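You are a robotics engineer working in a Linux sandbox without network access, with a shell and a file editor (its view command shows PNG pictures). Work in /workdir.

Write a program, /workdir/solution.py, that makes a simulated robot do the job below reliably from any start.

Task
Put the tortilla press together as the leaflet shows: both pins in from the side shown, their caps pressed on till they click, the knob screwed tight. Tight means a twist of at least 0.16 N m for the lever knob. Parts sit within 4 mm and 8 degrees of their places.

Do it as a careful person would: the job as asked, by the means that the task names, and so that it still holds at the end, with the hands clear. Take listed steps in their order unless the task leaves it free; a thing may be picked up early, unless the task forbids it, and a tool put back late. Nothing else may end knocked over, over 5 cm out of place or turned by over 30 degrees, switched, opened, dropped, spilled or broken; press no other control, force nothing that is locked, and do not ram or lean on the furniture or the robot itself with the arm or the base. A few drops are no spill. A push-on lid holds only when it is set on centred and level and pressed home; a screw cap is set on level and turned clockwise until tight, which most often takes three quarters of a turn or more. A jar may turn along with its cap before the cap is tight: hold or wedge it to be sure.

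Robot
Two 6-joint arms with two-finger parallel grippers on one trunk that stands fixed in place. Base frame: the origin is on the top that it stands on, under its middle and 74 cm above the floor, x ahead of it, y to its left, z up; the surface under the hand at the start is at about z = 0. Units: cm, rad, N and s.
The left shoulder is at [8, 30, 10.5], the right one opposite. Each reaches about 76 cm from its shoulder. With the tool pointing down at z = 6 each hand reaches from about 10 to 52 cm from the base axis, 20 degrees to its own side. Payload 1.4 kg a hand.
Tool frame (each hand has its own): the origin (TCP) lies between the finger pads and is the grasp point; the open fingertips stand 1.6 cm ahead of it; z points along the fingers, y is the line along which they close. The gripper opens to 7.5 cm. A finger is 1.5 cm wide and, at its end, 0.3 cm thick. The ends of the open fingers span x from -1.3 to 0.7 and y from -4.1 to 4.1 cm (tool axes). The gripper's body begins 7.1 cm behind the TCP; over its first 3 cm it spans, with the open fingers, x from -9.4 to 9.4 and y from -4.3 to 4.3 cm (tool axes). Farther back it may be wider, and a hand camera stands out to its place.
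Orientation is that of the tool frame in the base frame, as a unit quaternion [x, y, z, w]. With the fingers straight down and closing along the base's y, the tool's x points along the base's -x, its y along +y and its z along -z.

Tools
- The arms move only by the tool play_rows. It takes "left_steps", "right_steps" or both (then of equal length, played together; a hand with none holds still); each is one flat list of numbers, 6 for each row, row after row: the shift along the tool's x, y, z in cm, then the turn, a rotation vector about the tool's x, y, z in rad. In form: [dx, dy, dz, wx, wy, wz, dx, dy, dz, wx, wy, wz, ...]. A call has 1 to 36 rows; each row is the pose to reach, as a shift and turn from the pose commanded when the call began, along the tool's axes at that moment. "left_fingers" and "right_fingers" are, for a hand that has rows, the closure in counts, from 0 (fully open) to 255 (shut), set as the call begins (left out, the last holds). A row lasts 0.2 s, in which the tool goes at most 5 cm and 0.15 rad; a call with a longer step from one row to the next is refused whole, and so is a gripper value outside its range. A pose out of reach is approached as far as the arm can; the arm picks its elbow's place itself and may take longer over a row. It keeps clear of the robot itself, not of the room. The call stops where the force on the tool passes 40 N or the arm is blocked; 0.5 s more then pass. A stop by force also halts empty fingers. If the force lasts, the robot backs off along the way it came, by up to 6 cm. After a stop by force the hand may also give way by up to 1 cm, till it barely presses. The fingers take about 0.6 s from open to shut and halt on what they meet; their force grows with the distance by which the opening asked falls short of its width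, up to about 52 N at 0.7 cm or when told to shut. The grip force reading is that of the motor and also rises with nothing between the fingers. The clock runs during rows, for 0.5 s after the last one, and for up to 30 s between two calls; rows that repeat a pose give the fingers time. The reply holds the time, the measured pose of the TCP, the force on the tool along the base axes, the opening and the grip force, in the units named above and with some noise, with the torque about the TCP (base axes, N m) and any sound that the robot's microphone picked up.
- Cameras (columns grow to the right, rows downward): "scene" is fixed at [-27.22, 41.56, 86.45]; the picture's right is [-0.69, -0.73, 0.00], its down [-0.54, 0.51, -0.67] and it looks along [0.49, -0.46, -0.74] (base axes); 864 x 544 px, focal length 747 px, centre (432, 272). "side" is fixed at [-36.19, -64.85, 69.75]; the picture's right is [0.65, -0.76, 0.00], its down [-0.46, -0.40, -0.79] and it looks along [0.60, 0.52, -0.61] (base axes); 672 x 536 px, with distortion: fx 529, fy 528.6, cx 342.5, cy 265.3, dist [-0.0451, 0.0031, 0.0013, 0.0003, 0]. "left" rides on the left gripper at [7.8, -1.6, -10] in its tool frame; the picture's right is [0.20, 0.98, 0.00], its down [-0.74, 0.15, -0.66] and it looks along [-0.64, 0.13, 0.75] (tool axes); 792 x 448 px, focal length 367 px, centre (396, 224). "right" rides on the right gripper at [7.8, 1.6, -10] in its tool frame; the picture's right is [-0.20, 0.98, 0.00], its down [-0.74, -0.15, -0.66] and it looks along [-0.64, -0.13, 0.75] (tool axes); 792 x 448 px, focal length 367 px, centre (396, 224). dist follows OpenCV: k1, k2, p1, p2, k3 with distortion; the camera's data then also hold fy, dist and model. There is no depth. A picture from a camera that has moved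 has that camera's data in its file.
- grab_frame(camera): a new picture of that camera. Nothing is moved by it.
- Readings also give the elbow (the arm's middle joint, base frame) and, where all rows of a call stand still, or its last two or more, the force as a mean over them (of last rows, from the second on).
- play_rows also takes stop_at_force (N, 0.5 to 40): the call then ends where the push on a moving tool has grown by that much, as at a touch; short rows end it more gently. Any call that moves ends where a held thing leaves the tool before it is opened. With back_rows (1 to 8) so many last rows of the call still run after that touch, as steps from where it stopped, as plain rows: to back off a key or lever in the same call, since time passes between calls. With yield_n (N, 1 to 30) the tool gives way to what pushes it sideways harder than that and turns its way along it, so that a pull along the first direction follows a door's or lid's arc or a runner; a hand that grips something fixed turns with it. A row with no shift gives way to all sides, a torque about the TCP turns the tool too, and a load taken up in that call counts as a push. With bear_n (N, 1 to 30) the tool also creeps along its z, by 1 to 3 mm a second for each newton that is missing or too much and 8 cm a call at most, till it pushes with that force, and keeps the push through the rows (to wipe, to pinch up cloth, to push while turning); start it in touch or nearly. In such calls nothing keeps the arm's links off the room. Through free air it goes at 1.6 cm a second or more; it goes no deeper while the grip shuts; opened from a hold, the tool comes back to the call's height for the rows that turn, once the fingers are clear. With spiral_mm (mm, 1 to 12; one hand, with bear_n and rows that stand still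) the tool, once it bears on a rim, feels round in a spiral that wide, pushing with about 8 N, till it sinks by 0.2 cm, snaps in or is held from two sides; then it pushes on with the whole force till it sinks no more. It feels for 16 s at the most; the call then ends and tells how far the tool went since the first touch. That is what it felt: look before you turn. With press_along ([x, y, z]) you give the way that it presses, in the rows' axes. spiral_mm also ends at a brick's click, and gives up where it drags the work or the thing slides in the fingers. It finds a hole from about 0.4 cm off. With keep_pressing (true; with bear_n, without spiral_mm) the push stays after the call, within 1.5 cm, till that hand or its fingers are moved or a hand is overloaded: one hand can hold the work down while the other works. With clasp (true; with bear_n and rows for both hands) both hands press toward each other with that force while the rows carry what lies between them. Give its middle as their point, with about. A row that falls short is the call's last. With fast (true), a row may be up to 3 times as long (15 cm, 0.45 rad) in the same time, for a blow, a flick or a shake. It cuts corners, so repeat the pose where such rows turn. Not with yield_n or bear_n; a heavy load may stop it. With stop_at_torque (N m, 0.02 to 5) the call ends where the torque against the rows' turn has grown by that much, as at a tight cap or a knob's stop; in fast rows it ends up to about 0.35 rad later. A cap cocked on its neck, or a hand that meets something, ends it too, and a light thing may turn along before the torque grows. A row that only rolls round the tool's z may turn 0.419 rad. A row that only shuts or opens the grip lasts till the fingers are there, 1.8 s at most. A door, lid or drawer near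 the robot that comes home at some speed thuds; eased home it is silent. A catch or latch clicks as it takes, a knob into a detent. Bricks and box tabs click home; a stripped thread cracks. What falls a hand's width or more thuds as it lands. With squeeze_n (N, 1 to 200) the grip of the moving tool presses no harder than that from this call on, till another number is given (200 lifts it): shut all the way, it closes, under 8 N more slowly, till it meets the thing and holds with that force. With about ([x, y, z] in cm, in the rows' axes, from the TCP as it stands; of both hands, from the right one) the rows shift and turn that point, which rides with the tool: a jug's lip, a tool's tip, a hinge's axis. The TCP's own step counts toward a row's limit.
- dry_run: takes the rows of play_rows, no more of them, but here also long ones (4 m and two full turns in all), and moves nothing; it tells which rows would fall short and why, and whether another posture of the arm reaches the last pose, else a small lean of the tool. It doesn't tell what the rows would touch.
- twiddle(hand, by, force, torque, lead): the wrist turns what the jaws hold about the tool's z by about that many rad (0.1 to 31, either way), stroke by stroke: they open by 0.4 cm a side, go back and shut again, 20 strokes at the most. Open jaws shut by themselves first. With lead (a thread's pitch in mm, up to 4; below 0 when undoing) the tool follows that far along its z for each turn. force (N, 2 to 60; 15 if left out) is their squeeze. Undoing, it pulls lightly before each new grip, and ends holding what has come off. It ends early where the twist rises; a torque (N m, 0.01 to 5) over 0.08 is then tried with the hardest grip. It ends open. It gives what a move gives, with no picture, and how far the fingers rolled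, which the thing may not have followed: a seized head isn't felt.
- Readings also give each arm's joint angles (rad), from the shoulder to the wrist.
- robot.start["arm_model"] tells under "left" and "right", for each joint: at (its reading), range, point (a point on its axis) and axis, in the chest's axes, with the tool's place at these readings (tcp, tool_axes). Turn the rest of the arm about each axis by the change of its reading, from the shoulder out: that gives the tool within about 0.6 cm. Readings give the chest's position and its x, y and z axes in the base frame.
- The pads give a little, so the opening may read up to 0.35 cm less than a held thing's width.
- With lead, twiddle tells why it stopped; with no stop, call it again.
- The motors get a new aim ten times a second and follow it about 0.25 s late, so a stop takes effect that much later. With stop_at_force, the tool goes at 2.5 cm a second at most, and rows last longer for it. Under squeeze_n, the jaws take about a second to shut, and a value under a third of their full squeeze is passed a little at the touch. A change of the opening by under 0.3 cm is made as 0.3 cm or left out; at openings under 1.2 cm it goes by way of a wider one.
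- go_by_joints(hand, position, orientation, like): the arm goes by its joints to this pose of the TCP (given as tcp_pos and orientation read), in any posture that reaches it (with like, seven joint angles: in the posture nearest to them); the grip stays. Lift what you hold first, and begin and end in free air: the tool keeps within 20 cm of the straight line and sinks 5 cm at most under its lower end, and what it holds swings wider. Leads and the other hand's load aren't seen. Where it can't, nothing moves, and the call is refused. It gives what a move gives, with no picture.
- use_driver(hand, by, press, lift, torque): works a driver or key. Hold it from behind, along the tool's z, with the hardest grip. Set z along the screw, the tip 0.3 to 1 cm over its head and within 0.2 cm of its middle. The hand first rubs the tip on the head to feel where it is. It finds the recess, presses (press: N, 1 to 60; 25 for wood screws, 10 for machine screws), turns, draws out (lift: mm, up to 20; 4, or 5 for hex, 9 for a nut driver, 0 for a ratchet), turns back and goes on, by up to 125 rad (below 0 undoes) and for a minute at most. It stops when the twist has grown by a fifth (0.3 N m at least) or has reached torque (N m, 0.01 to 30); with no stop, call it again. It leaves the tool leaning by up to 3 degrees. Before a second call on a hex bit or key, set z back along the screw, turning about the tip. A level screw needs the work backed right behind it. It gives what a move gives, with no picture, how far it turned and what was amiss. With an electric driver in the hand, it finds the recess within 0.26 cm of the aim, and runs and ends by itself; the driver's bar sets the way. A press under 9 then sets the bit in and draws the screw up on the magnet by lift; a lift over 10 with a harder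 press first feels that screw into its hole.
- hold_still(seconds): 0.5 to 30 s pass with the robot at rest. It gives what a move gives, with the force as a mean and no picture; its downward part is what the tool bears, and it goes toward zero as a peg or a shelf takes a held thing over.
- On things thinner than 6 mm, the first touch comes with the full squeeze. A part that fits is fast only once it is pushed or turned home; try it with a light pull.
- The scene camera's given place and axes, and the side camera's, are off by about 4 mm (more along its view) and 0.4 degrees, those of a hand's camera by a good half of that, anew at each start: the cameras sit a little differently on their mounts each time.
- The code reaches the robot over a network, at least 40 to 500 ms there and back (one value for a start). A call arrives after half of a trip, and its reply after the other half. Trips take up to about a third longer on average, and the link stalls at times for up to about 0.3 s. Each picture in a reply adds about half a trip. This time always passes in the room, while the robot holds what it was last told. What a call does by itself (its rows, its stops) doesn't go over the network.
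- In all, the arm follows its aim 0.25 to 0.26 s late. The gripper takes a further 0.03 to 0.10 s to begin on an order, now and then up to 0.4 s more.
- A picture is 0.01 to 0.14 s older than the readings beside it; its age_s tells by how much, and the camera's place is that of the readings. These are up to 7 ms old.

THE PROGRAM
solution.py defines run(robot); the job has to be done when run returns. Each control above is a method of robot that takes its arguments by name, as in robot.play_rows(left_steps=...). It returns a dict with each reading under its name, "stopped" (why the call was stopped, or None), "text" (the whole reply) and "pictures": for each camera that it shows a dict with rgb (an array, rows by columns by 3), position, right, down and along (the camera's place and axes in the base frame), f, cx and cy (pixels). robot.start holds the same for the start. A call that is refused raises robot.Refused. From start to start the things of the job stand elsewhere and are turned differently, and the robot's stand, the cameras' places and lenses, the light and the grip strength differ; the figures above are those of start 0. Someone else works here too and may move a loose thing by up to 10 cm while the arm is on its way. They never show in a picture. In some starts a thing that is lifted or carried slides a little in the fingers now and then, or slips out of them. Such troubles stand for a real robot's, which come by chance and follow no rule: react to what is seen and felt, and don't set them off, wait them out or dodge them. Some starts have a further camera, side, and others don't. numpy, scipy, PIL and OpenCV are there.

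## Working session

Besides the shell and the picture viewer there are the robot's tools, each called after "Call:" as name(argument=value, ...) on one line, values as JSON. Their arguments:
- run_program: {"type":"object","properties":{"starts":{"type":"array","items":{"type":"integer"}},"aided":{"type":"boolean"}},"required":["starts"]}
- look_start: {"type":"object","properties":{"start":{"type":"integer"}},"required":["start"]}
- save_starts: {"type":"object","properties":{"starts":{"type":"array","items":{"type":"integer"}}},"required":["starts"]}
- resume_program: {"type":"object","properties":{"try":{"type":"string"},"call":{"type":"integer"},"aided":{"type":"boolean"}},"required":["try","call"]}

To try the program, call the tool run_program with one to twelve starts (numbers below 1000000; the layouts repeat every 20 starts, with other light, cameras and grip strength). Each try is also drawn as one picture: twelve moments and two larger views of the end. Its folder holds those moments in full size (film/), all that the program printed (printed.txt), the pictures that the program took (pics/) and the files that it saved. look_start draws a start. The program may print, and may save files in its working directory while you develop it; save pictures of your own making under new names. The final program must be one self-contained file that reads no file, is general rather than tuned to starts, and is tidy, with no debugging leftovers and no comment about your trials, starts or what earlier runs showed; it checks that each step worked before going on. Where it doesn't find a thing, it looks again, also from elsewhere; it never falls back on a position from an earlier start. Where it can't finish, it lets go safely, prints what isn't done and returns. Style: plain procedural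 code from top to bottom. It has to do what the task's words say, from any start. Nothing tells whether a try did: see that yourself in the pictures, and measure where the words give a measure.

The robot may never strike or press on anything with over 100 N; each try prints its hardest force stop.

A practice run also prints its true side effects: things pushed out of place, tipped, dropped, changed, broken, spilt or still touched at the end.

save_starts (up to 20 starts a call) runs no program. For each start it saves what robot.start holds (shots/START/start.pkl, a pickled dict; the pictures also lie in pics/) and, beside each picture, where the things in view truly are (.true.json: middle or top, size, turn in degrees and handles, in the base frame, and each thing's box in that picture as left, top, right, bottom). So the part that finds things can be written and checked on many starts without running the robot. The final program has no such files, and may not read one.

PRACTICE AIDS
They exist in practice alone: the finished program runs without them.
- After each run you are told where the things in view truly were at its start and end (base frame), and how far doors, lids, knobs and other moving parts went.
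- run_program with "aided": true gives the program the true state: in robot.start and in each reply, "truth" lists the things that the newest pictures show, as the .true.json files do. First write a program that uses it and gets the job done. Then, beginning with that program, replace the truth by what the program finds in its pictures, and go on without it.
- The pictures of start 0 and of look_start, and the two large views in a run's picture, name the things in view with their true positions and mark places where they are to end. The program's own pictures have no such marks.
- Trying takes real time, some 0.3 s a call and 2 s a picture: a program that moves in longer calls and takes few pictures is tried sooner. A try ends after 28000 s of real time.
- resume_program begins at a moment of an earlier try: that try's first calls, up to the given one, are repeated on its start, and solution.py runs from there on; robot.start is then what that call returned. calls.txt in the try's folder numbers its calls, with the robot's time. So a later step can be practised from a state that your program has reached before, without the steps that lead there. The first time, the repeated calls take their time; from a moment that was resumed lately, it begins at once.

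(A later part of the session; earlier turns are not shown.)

Call:
run_program(starts=[3,5], aided=true)

```text
start 3: the program ran to its end; ended at 101 s after 98 calls; force stops 0; side effects: none; picture: runs/003_start3/film.png
truly, at the start (base frame, cm): press base middle [24.2, -0.5, 3.9], turned -77.0 degrees; upper press plate middle [40.3, 31.5, 2.0], turned -90.0 degrees; press lever middle [34.6, -23.0, 1.9], turned -87.0 degrees; hinge pin middle [40.2, -34.1, 1.3], turned -99.0 degrees; hinge pin middle [46.2, -33.8, 1.3], turned -99.0 degrees; lever knob middle [23.8, -36.6, 2.3], turned 94.0 degrees; pin cap middle [24.2, 28.5, 1.3], turned 172.0 degrees; pin cap middle [24.2, 22.0, 1.3], turned 172.0 degrees; blue plate tray middle [36.2, 29.5, 0.8], turned -90.0 degrees; blue lever tray middle [35.5, -29.9, 0.8], turned -87.0 degrees; yellow t-shirt middle [34.8, -58.0, 3.9], its own corners (two of the hem, then the upper outer ends) [[34.1, -62.9, 0.6], [35.8, -58.4, 0.5], [42.9, -52.7, 0.5], [24.2, -59.7, 0.5]], the middle of its top edge [33.8, -53.8, 1.1], 18% lying open; pink washing basket middle [34.2, 58.0, 3.5], turned -90.0 degrees; teal t-shirt middle [33.9, 58.7, 4.0], its own corners (two of the hem, then the upper outer ends) [[34.1, 50.9, 0.5], [33.9, 57.4, 0.5], [43.0, 63.5, 0.5], [26.0, 52.9, 0.5]], the middle of its top edge [35.5, 66.0, 1.6], 18% lying open; blue washing basket middle [34.2, -58.0, 3.5], turned -90.0 degrees; orange napkin middle [58.6, 58.0, 2.0], its own corners [[50.4, 63.6, 0.5], [53.0, 50.0, 0.5], [64.2, 49.1, 2.7], [67.5, 66.1, 2.2]], 31% lying open; white linen basket middle [58.9, 58.0, 2.3], turned -90.0 degrees
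truly, at the end (base frame, cm): press base middle [24.2, -0.5, 3.9], turned -77.0 degrees; upper press plate middle [40.3, 31.5, 2.0], turned -90.0 degrees; press lever middle [34.6, -23.0, 1.9], turned -87.0 degrees; hinge pin middle [40.2, -34.1, 1.3], turned -99.0 degrees; hinge pin middle [46.2, -33.8, 1.3], turned -99.0 degrees; lever knob middle [23.8, -36.6, 2.3], turned 94.0 degrees; pin cap middle [24.2, 28.5, 1.3], turned 172.0 degrees; pin cap middle [24.2, 22.0, 1.3], turned 172.0 degrees; blue lever tray middle [35.5, -29.9, 0.8], turned -87.0 degrees; blue plate tray middle [36.2, 29.5, 0.8], turned -90.0 degrees; yellow t-shirt middle [34.8, -58.0, 3.9], its own corners (two of the hem, then the upper outer ends) [[34.1, -62.9, 0.6], [35.8, -58.4, 0.5], [42.9, -52.7, 0.5], [24.2, -59.7, 0.5]], the middle of its top edge [33.8, -53.8, 1.1], 18% lying open; blue washing basket middle [34.2, -58.0, 3.5], turned -90.0 degrees; press leaflet middle [63.8, 0.0, 13.3], turned -90.0 degrees; green dish towel middle [58.8, -58.4, 2.2], its own corners [[67.5, -51.9, 0.5], [50.7, -49.2, 0.5], [50.3, -63.8, 0.5], [67.5, -66.2, 0.5]], 25% lying open; grey linen basket middle [58.9, -58.0, 2.3], turned -90.0 degrees
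.03] dq [ 4.   6.9 -5.8 -1.   4.7  4.9] F [1.5, -0.2, 0.8] gap 7.5
1 0.8 left 85.6 at [28.08 10.63 11.94] err [ 0.08 -0.17 -0.06] dq [ 6.3  7.  -4.7 -2.9  7.2  7. ] F [1.2, -0.6, 1.3] gap 7.5
1 0.6 left 86.5 at [28.01 10.59 11.95] err [ 0.01 -0.01 -0.05] dq [ 3.6  1.4  0.2 -1.2  6.6  2.8] F [1.2, -0.8, 0.5] gap 7.5
1 0.4 left 87.3 at [27.97 10.55 11.95] err [-0.03  0.15 -0.05] dq [-0.9 -1.2  2.6  2.5  3.8 -1.9] F [0.2, 0.6, -0.3] gap 7.5
1 0.2 left 88.2 at [27.84 10.35 11.91] err [-0.16  0.15 -0.09] dq [ 2.1 -3.4  6.1  2.3  4.6  0.9] F [-0.5, 1.3, -1.1] gap 7.5
1 0 left 89.0 at [27.84 10.18 11.83] err [-0.16  0.18 -0.17] dq [ 0.  -3.8  9.9 -0.2  1.8 -2.4] F [1.1, -0.3, -1.2] gap 7.5
1 -0.2 left 89.9 at [27.86  9.91 11.87] err [-0.14  0.11 -0.13] dq [ 1.4 -3.5  8.2 -1.3  1.9 -0.7] F [-2.8, 3.7, -2.2] gap 7.5
1 -0.4 left 90.7 at [27.86  9.74 11.8 ] err [-0.14  0.14 -0.2 ] dq [-0.5 -2.1  9.4 -1.3 -0.4 -2.7] F [-2.5, 2.3, -1.2] gap 7.5
1 0 left 91.6 at [27.95  9.88 11.82] err [-0.05 -0.12 -0.18] dq [ 4.4  6.5  0.1 -1.9  0.8  2.2] F [0.1, -0.6, -0.1] gap 7.5
2 0.2 left 92.5 at [27.92  9.93 11.92] err [-0.08 -0.07 -0.28] dq [ 3.7  4.5  6.1 -5.6  0.6  1.6] F [2.4, -3.6, 0.7] gap 7.5
2 0.4 left 93.4 at [27.9  10.01 12.09] err [-0.1   0.01 -0.31] dq [ 2.2  3.9  7.7 -4.1  0.4 -0.3] F [-0.1, -0.4, -0.6] gap 7.5
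2 0.6 left 94.2 at [27.9  10.03 12.29] err [-0.1   0.03 -0.31] dq [ 1.6  3.3  8.2 -4.   0.3 -0.9] F [0.2, 0.1, -0.9] gap 7.5
2 0.8 left 95.1 at [27.9  10.1  12.42] err [-0.1   0.1  -0.38] dq [-0.3  1.7 12.6 -6.6  0.1  0. ] F [-0.7, -1.1, -1.3] gap 7.5
2 0.6 left 95.9 at [27.95 10.08 12.42] err [-0.05  0.08 -0.18] dq [ 0.3  1.6  4.8 -0.7  1.8 -2.2] F [-0.4, -0.3, -0.3] gap 7.5
2 0.4 left 96.7 at [27.93 10.09 12.29] err [-0.07  0.09 -0.11] dq [-0.7  1.1  2.7  2.4 -0.4 -3. ] F [1.1, -1.7, 0.8] gap 7.5
2 0.2 left 97.6 at [27.93 10.07 12.11] err [-0.07  0.07 -0.09] dq [-0.2  1.5  1.4  3.  -0.3 -2.4] F [1.4, -1.2, 0.4] gap 7.5
2 0 left 98.5 at [27.9  10.07 11.9 ] err [-0.1   0.07 -0.1 ] dq [ 0.5  0.6  2.7  2.4 -0.1 -1.7] F [0.6, -1.5, 0.7] gap 7.5
2 -0.2 left 99.3 at [27.89 10.07 11.68] err [-0.11  0.07 -0.12] dq [ 0.7  0.4  3.8  1.6 -0.1 -1.5] F [0.6, -0.9, 1.1] gap 7.5
2 -0.4 left 100.2 at [27.92 10.05 11.56] err [-0.08  0.05 -0.04] dq [ 1.6 -0.4  1.6  2.2  2.  -0.5] F [2.1, -2.3, 2.4] gap 7.5
2 0 left 101.0 at [27.95 10.08 11.9 ] err [-0.05  0.08 -0.1 ] dq [ 0.2 -0.1  3.6  0.2  1.7 -2. ] F [-1.3, 0.4, -1.4] gap 7.5
wall 245.5751736164093 Wed Dec 23 23:55:29 2026

start 5: the program ran to its end; ended at 99 s after 90 calls; force stops 0; side effects: none; picture: runs/003_start5/film.png
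truly, at the start (base frame, cm): press base middle [29.4, -4.6, 3.9], turned -75.0 degrees; upper press plate middle [41.4, 21.5, 2.0], turned 14.0 degrees; press lever middle [35.7, -27.5, 1.9], turned -90.0 degrees; hinge pin middle [40.7, -39.0, 1.3], turned -102.0 degrees; hinge pin middle [46.7, -39.0, 1.3], turned -102.0 degrees; lever knob middle [21.1, -42.5, 2.3], turned 31.0 degrees; pin cap middle [24.2, 23.5, 1.3], turned 172.0 degrees; pin cap middle [24.2, 17.0, 1.3], turned 172.0 degrees; blue plate tray middle [36.2, 24.5, 0.8], turned -90.0 degrees; blue lever tray middle [36.2, -34.5, 0.8], turned -90.0 degrees; teal t-shirt middle [33.9, 53.7, 4.0], its own corners (two of the hem, then the upper outer ends) [[34.1, 45.9, 0.5], [33.9, 52.4, 0.5], [43.0, 58.5, 0.5], [26.0, 47.9, 0.5]], the middle of its top edge [35.5, 61.0, 1.6], 18% lying open; pink washing basket middle [34.2, 53.0, 3.5], turned -90.0 degrees; orange napkin middle [58.6, 53.0, 2.0], its own corners [[50.4, 58.6, 0.5], [53.0, 45.0, 0.5], [64.2, 44.1, 2.7], [67.5, 61.1, 2.2]], 31% lying open; white linen basket middle [58.9, 53.0, 2.3], turned -90.0 degrees; press leaflet middle [63.8, -5.0, 13.3], turned -90.0 degrees; yellow t-shirt middle [34.8, -63.0, 3.9], its own corners (two of the hem, then the upper outer ends) [[34.1, -67.9, 0.6], [35.8, -63.4, 0.5], [42.9, -57.7, 0.5], [24.2, -64.7, 0.5]], the middle of its top edge [33.8, -58.8, 1.1], 18% lying open
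truly, at the end (base frame, cm): press base middle [29.4, -4.6, 3.9], turned -75.0 degrees; upper press plate middle [41.4, 21.5, 2.0], turned 14.0 degrees; press lever middle [35.7, -27.5, 1.9], turned -90.0 degrees; hinge pin middle [40.7, -39.0, 1.3], turned -102.0 degrees; hinge pin middle [46.7, -39.0, 1.3], turned -102.0 degrees; lever knob middle [21.1, -42.5, 2.3], turned 31.0 degrees; pin cap middle [24.2, 23.5, 1.3], turned 172.0 degrees; pin cap middle [24.2, 17.0, 1.3], turned 172.0 degrees; blue lever tray middle [36.2, -34.5, 0.8], turned -90.0 degrees; blue plate tray middle [36.2, 24.5, 0.8], turned -90.0 degrees; yellow t-shirt middle [34.8, -63.0, 3.9], its own corners (two of the hem, then the upper outer ends) [[34.1, -67.9, 0.6], [35.8, -63.4, 0.5], [42.9, -57.7, 0.5], [24.2, -64.7, 0.5]], the middle of its top edge [33.8, -58.8, 1.1], 18% lying open; blue washing basket middle [34.2, -63.0, 3.5], turned -90.0 degrees; press leaflet middle [63.8, -5.0, 13.3], turned -90.0 degrees; green dish towel middle [58.8, -63.4, 2.2], its own corners [[67.5, -56.9, 0.5], [50.7, -54.2, 0.5], [50.3, -68.8, 0.5], [67.5, -71.2, 0.5]], 25% lying open; grey linen basket middle [58.9, -63.0, 2.3], turned -90.0 degrees; pink washing basket middle [34.2, 53.0, 3.5], turned -90.0 degrees
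1.5, 0.6] gap 7.5
1 0.8 left 82.2 at [27.85 10.81 12.26] err [-0.15  0.01  0.26] dq [ 6.2 -9.8 -0.4  3.5  6.7  7.7] F [0.6, -1.4, 1.0] gap 7.5
1 0.6 left 83.2 at [27.81 10.77 12.27] err [-0.19  0.17  0.27] dq [  2.7 -14.6   3.7   5.4   5.7   1.4] F [-1.0, 0.8, -1.5] gap 7.5
1 0.4 left 84.1 at [27.77 10.74 12.28] err [-0.23  0.34  0.28] dq [ -2.1 -17.4   6.    9.5   2.8  -3.6] F [-2.7, 1.5, -2.4] gap 7.5
1 0.2 left 85.0 at [27.72 10.55 12.2 ] err [-0.28  0.35  0.2 ] dq [ -2.2 -17.1   8.7   8.7   0.9  -3.8] F [-1.0, 1.0, -0.9] gap 7.5
1 0 left 85.9 at [27.71 10.33 12.25] err [-0.29  0.33  0.25] dq [ -1.2 -15.2   4.7  12.9   0.9  -5.9] F [0.4, 0.5, -1.4] gap 7.5
1 -0.2 left 86.8 at [27.74 10.14 12.27] err [-0.26  0.34  0.27] dq [ -2.3 -16.5   5.5  11.3   0.5  -5.3] F [0.9, 1.1, 0.8] gap 7.5
1 -0.4 left 87.7 at [27.61  9.95 12.21] err [-0.39  0.35  0.21] dq [ -0.6 -20.3  11.8   8.5  -0.7  -2. ] F [-0.4, 3.2, -0.8] gap 7.5
1 0 left 88.6 at [27.78 10.06 12.2 ] err [-0.22  0.06  0.2 ] dq [ 4.3 -8.8  0.8  6.6  2.4  2.8] F [0.9, -1.0, 0.5] gap 7.5
2 0.2 left 89.5 at [27.76 10.13 12.21] err [-0.24  0.13  0.01] dq [ 1.9 -6.9  6.1  4.2  0.1  0. ] F [-3.3, 1.4, -2.7] gap 7.5
2 0.4 left 90.4 at [27.72 10.18 12.41] err [-0.28  0.18  0.01] dq [ 1.5 -9.3  8.4  4.4  0.  -0.4] F [0.6, -1.5, -1.0] gap 7.5
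2 0.6 left 91.3 at [27.77 10.12 12.58] err [-0.23  0.12 -0.02] dq [ 3.  -8.5  8.9  0.5  2.2  1.2] F [-0.5, 0.1, -0.6] gap 7.5
2 0.8 left 92.2 at [27.76 10.18 12.74] err [-0.24  0.18 -0.06] dq [ 0.6 -8.   9.9  1.9 -0.2 -1.4] F [-2.3, 0.6, -2.1] gap 7.5
2 0.6 left 93.1 at [27.75 10.14 12.73] err [-0.25  0.14  0.13] dq [ 3.  -9.5  4.   6.5  2.2  1.1] F [0.2, -0.4, 0.3] gap 7.5
2 0.4 left 94.0 at [27.77 10.07 12.61] err [-0.23  0.07  0.21] dq [ 4.3 -9.2  0.8  7.   2.4  2.8] F [2.0, -0.9, 2.2] gap 7.5
2 0.2 left 94.9 at [27.74 10.02 12.39] err [-0.26  0.02  0.19] dq [ 6.3 -9.2  1.6  5.6  2.5  3.3] F [-1.6, 2.4, -0.9] gap 7.5
2 0 left 95.8 at [27.77 10.12 12.26] err [-0.23  0.12  0.26] dq [  3.  -10.5   0.    9.4   2.1   1.4] F [3.1, -3.4, 2.7] gap 7.5
2 -0.2 left 96.8 at [27.75 10.1  12.01] err [-0.25  0.1   0.21] dq [  2.8 -10.4   2.    7.5   0.1   1.4] F [0.9, -0.6, 0.8] gap 7.5
2 -0.4 left 97.7 at [27.77 10.09 11.84] err [-0.23  0.09  0.24] dq [ 3.8 -9.9  0.3  8.3  2.3  2.2] F [2.5, -2.0, 1.7] gap 7.5
2 0 left 98.5 at [27.63 10.2  11.99] err [-0.37  0.2  -0.01] dq [  3.1 -10.6  10.3   5.4   0.5   0.9] F [0.1, -0.3, 1.0] gap 7.5
wall 208.88140320777893 Wed Dec 23 23:55:28 2026
```

```bash
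cd /workdir; ls runs; tail -qn1 runs/*/printed.txt; head -40 runs/003_start3/printed.txt | cut -c1-170
```

```text
002_start0
003_start3
003_start5
left 64.4 cmd [35.  5. 22.] err [-2.19  2.19  0.54] [ -0.386 -19.49    0.493] None [0.1, -0.3, -0.9] [] 6.38
wall 245.5751736164093 Wed Dec 23 23:55:29 2026
wall 208.88140320777893 Wed Dec 23 23:55:28 2026
skip
 right 2.9 at [24.99 -7.01 14.99] err [ 0.107  0.045 -0.02 ] dq [ -1.2  10.7 -11.    6.5   2.6   7.6] F [-0.5, -2.1, -1.7] gap 7.5
 right 5.0 at [19.18 -4.05 15.38] err [-0.167  0.04  -0.029] dq [ 5.1  2.5 -1.5  3.6 -0.8  1.1] F [0.8, -0.1, 0.3] gap 7.5
 right 7.5 at [34.95  1.73 10.56] err [ 0.06  -0.413  0.002] dq [ -5.6 -32.   55.5 -31.6   3.3  -5.9] F [-6.6, -7.3, -3.8] gap 7.5
 right 9.3 at [33.41  1.14 10.23] err [ 0.025 -0.114 -0.381] dq [-3.9  5.1  6.4 -4.1 -4.8 -2.8] F [2.1, 2.1, 1.2] gap 7.5
skip
 right 11.8 at [34.02  2.69  9.98] err [-0.18   0.089  0.107] dq [ 6.9 -4.2  2.6 -1.8  7.7 10.7] F [-2.2, -1.4, -0.4] gap 7.5
 right 13.3 at [35.   -0.82  9.72] err [-0.044 -0.07  -0.013] dq [ 2.6 -5.   5.5 -4.6  9.6 10.5] F [-4.0, -1.5, -2.2] gap 7.5
 right 15.4 at [25.93 -9.2   9.87] err [ 0.019  0.088 -0.001] dq [ 2.8  0.3  0.1 -3.3  0.8 -1.7] F [0.9, 0.6, 0.5] gap 7.5
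 right 17.5 at [15.35 -3.96  6.34] err [ 0.22   0.119 -0.087] dq [-10.1  10.3  -3.   -5.1 -10.1  -8.6] F [-0.8, 0.8, 2.4] gap 7.5
 right 19.0 at [14.76 -2.26  6.54] err [ 0.081 -0.136 -0.084] dq [-5.  -1.8  5.3 -1.4 -3.4 -7.1] F [0.0, -2.4, -0.8] gap 7.5
 right 20.7 at [14.16  0.02  6.86] err [0.053 0.038 0.14 ] dq [-2.7  0.4 -7.1  5.9 -3.2 -3.7] F [-0.4, -2.7, -0.3] gap 7.5
 right 22.8 at [14.53 -3.07  6.61] err [-0.096  0.082 -0.041] dq [ 6.1  6.4 -4.8  2.8  2.2 -4.5] F [0.3, 0.4, 1.9] gap 7.5
 right 25.3 at [15.85 -3.14  7.19] err [ 0.022  0.001 -0.085] dq [ 3.7 -0.2  2.7 -5.6  7.4  8.1] F [-1.8, -2.8, -1.0] gap 7.5
 right 28.0 at [ 34.4  -22.66  13.68] err [ 0.084  0.036 -0.133] dq [  1.   -2.7   7.9 -10.7   1.2  -7.1] F [-0.9, -0.9, 0.2] gap 7.5
 right 30.4 at [ 46.54 -21.66   4.88] err [ 0.137 -0.197  0.023] dq [ -2.4   8.6 -14.1  11.    6.8  -4.3] F [3.3, 0.2, 1.9] gap 7.5
 right 32.5 at [ 47.22 -23.11   4.98] err [-0.099  0.119  0.123] dq [ 2.4 -4.5  2.3  1.6 -2.9 -3.7] F [-6.8, 0.0, -1.6] gap 7.5
 right 34.6 at [ 41.74 -34.22   5.32] err [0.108 0.321 0.34 ] dq [ 9.5 -2.8 -9.9  9.4  4.8 15.4] F [2.2, 0.2, 1.7] gap 7.5
 right 36.7 at [ 41.16 -32.83   4.07] err [-0.098 -0.104 -0.187] dq [-0.4  2.8  4.2 -3.1  5.8  5.3] F [2.3, -0.2, 0.3] gap 7.5
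 right 39.2 at [ 24.23 -23.02   5.79] err [ 0.181 -0.03  -0.058] dq [ 0.5  2.5  0.9 -9.1  5.1  3.5] F [0.5, -1.3, 1.0] gap 7.5
STOP None ["right hand out of reach, approached as far as the arm can: row 10 (row 10: the arm would meet the robot's body; short by 2.6 cm and 0.0 rad)"]
 right 42.2 at [ 23.08 -36.63   9.48] err [0. 0. 0.] dq [0. 0. 0. 0. 0. 0.] F [0.8, 0.2, 1.0] gap 7.5
 right 43.7 at [ 30.03 -34.92  13.98] err [ 0.03  0.08 -0.02] dq [ 6.6 -2.2  2.9 -4.2  9.9 19.9] F [-1.0, -0.5, -1.7] gap 7.5
 left 46.2 at [39.91 29.08 13.95] err [ 0.046 -0.04  -0.184] dq [-0.3  5.5 -0.5 -2.8 -1.6  7.2] F [1.8, -0.5, 0.9] gap 7.5
 left 48.7 at [35.59 31.17 12.27] err [ 0.027  0.024 -0.144] dq [ 3.1  5.6 -0.4 -0.3  6.4 -1.8] F [2.0, -0.1, -0.3] gap 7.5
 left 50.2 at [31.95 31.72  7.4 ] err [-0.049  0.007  0.243] dq [-3.4 -2.7 -7.9 11.7 -5.9 -4.5] F [1.0, 0.2, 1.1] gap 7.5
 left 52.3 at [31.89 31.43  7.08] err [-0.075  0.084 -0.077] dq [-6.9 -4.7  7.3 -6.5 -5.7 -5.3] F [0.8, 1.0, -0.4] gap 7.5
 left 54.5 at [39.43 25.74 10.82] err [-0.045  0.012  0.198] dq [ -2.  -10.3   4.3  -3.6  -3.9  -3. ] F [-0.1, 0.6, 1.2] gap 7.5
 left 56.8 at [24.   29.49  4.87] err [0.045 0.299 0.113] dq [-17.1  -5.5  -1.1  -2.5  -0.3 -20.5] F [1.9, -2.3, 2.7] gap 7.5
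 left 59.1 at [25.85 29.07  4.33] err [-0.064  0.103 -0.026] dq [-0.   0.1  1.   1.5  5.9 -0.5] F [-0.5, -0.7, -1.1] gap 7.5
 left 61.6 at [24.73 26.94  4.36] err [0.063 0.154 0.004] dq [-6.1 -3.2  2.3 -3.7  3.   1.4] F [0.3, 0.3, 0.0] gap 7.5
 left 64.3 at [21.77  5.42 15.33] err [-0.143 -0.211  0.227] dq [  7.4   2.8 -12.1   6.9   0.    4.1] F [-0.6, 1.5, -0.8] gap 7.5
 left 66.4 at [14.54 -2.63  6.93] err [-0.164 -0.153  0.173] dq [  2.8   4.4 -12.4  10.3  -5.9   1.4] F [1.4, -4.1, 1.5] gap 7.5
 left 68.9 at [34.35  1.55 10.  ] err [-0.075  0.175 -0.032] dq [-0.9 -9.  13.9 -6.8  1.9 -1.8] F [0.5, -0.7, 1.6] gap 7.5
 left 70.8 at [34.43  2.04 10.72] err [-0.131 -0.026 -0.001] dq [  3.5  -8.5  12.5 -10.    2.2   5.3] F [-2.7, 1.6, -2.0] gap 7.5
 left 72.9 at [28.04  9.95 12.11] err [ 0.04 -0.05  0.11] dq [  0.5   7.4 -12.4  10.7  -0.1  -1.7] F [1.4, -0.5, 1.4] gap 7.5
0 0.2 left 73.8 at [28.07  9.98 12.1 ] err [-0.13 -0.02  0.1 ] dq [ 3.4 -0.3 -4.   7.3  0.5  1.5] F [0.6, -1.9, -0.2] gap 7.5
0 0.4 left 74.6 at [28.15 10.06 12.07] err [-0.25  0.06  0.07] dq [ 4.  -3.9  0.6  8.2  0.7  1.8] F [-1.2, 0.7, -0.1] gap 7.5
0 0.6 left 75.5 at [28.44 10.13 12.04] err [-0.16  0.13  0.04] dq [ 1.1 -4.7  2.8  5.1  2.3  1.9] F [-2.3, 0.6, -0.6] gap 7.5
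0 0.8 left 76.3 at [28.56 10.1  12.01] err [-0.24  0.1   0.01] dq [ 3.7 -6.6  5.9  3.5  2.5  1.6] F [-2.9, 2.0, -2.0] gap 7.5
```

```bash
cd /workdir && cat > dev/sheet.py <<'EOF'
import sys
from PIL import Image, ImageDraw
def sheet(files, out, cols=4, w=450, crop=None):
    ims=[Image.open(f).convert('RGB') for f in files]
    if crop: ims=[i.crop(crop) for i in ims]
    h=int(w*ims[0].size[1]/ims[0].size[0])
    W=Image.new('RGB',(cols*w,h*((len(ims)+cols-1)//cols)))
    for k,(im,f) in enumerate(zip(ims,files)):
        im=im.resize((w,h),Image.LANCZOS); ImageDraw.Draw(im).text((3,3),f.split('/')[-1],fill=(255,255,0))
        W.paste(im,((k%cols)*w,(k//cols)*h))
    W.save(out)
if __name__=='__main__':
    a=sys.argv[1:]; crop=None
    if ',' in a[2]: crop=tuple(map(int,a.pop(2).split(',')))
    sheet(a[2:],'/workdir/tmp/s.png',int(a[0]),int(a[1]),crop)
EOF
python3 dev/sheet.py 6 320 216,0,576,260 $(ls runs/003_start3/pics/*_left.png runs/003_start3/pics/*_right.png | grep -v 000_)
```

```text
(no output)
```

View /workdir/tmp/s.png

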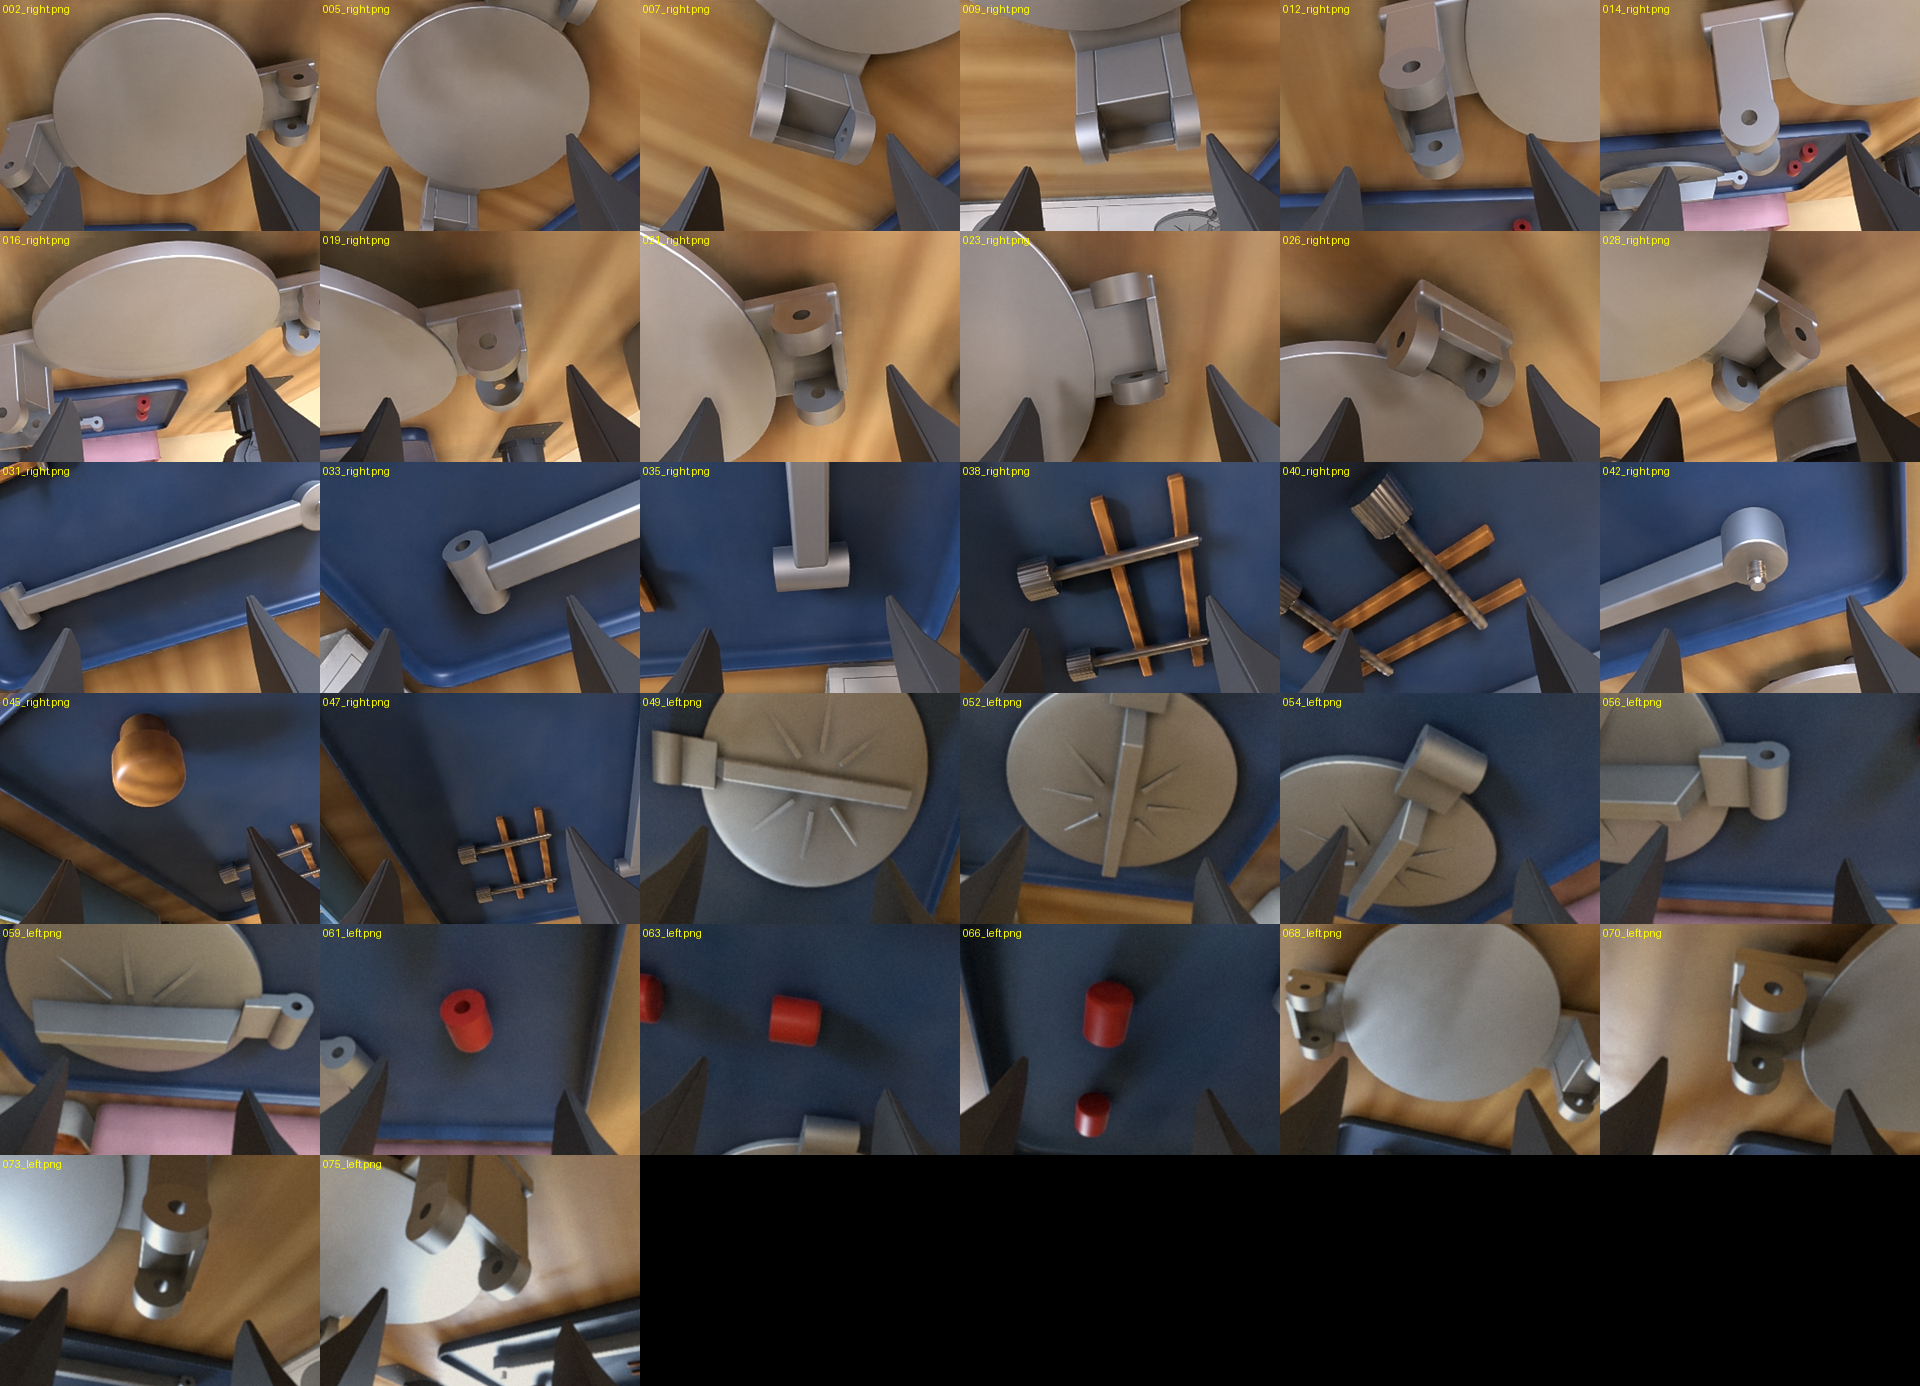

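```bash
cd /workdir && python3 - <<'EOF'
from PIL import Image, ImageOps
d='runs/003_start3/pics/'
L=[('014_right',(300,0,480,210)),('019_right',(300,30,480,240)),('026_right',(320,30,500,240)),('009_right',(320,0,500,210)),('007_right',(320,0,500,210)),('023_right',(310,20,490,230)),('033_right',(330,30,510,240)),('042_right',(290,20,470,230))]
W=Image.new('RGB',(4*450,2*525))
for k,(n,c) in enumerate(L):
    im=ImageOps.autocontrast(Image.open(d+n+'.png').convert('RGB').crop(c),cutoff=.3).resize((450,525),Image.BICUBIC).rotate(180)
    W.paste(im,((k%4)*450,(k//4)*525))
W.save('tmp/s.png')
EOF
```

```text
(no output)
```

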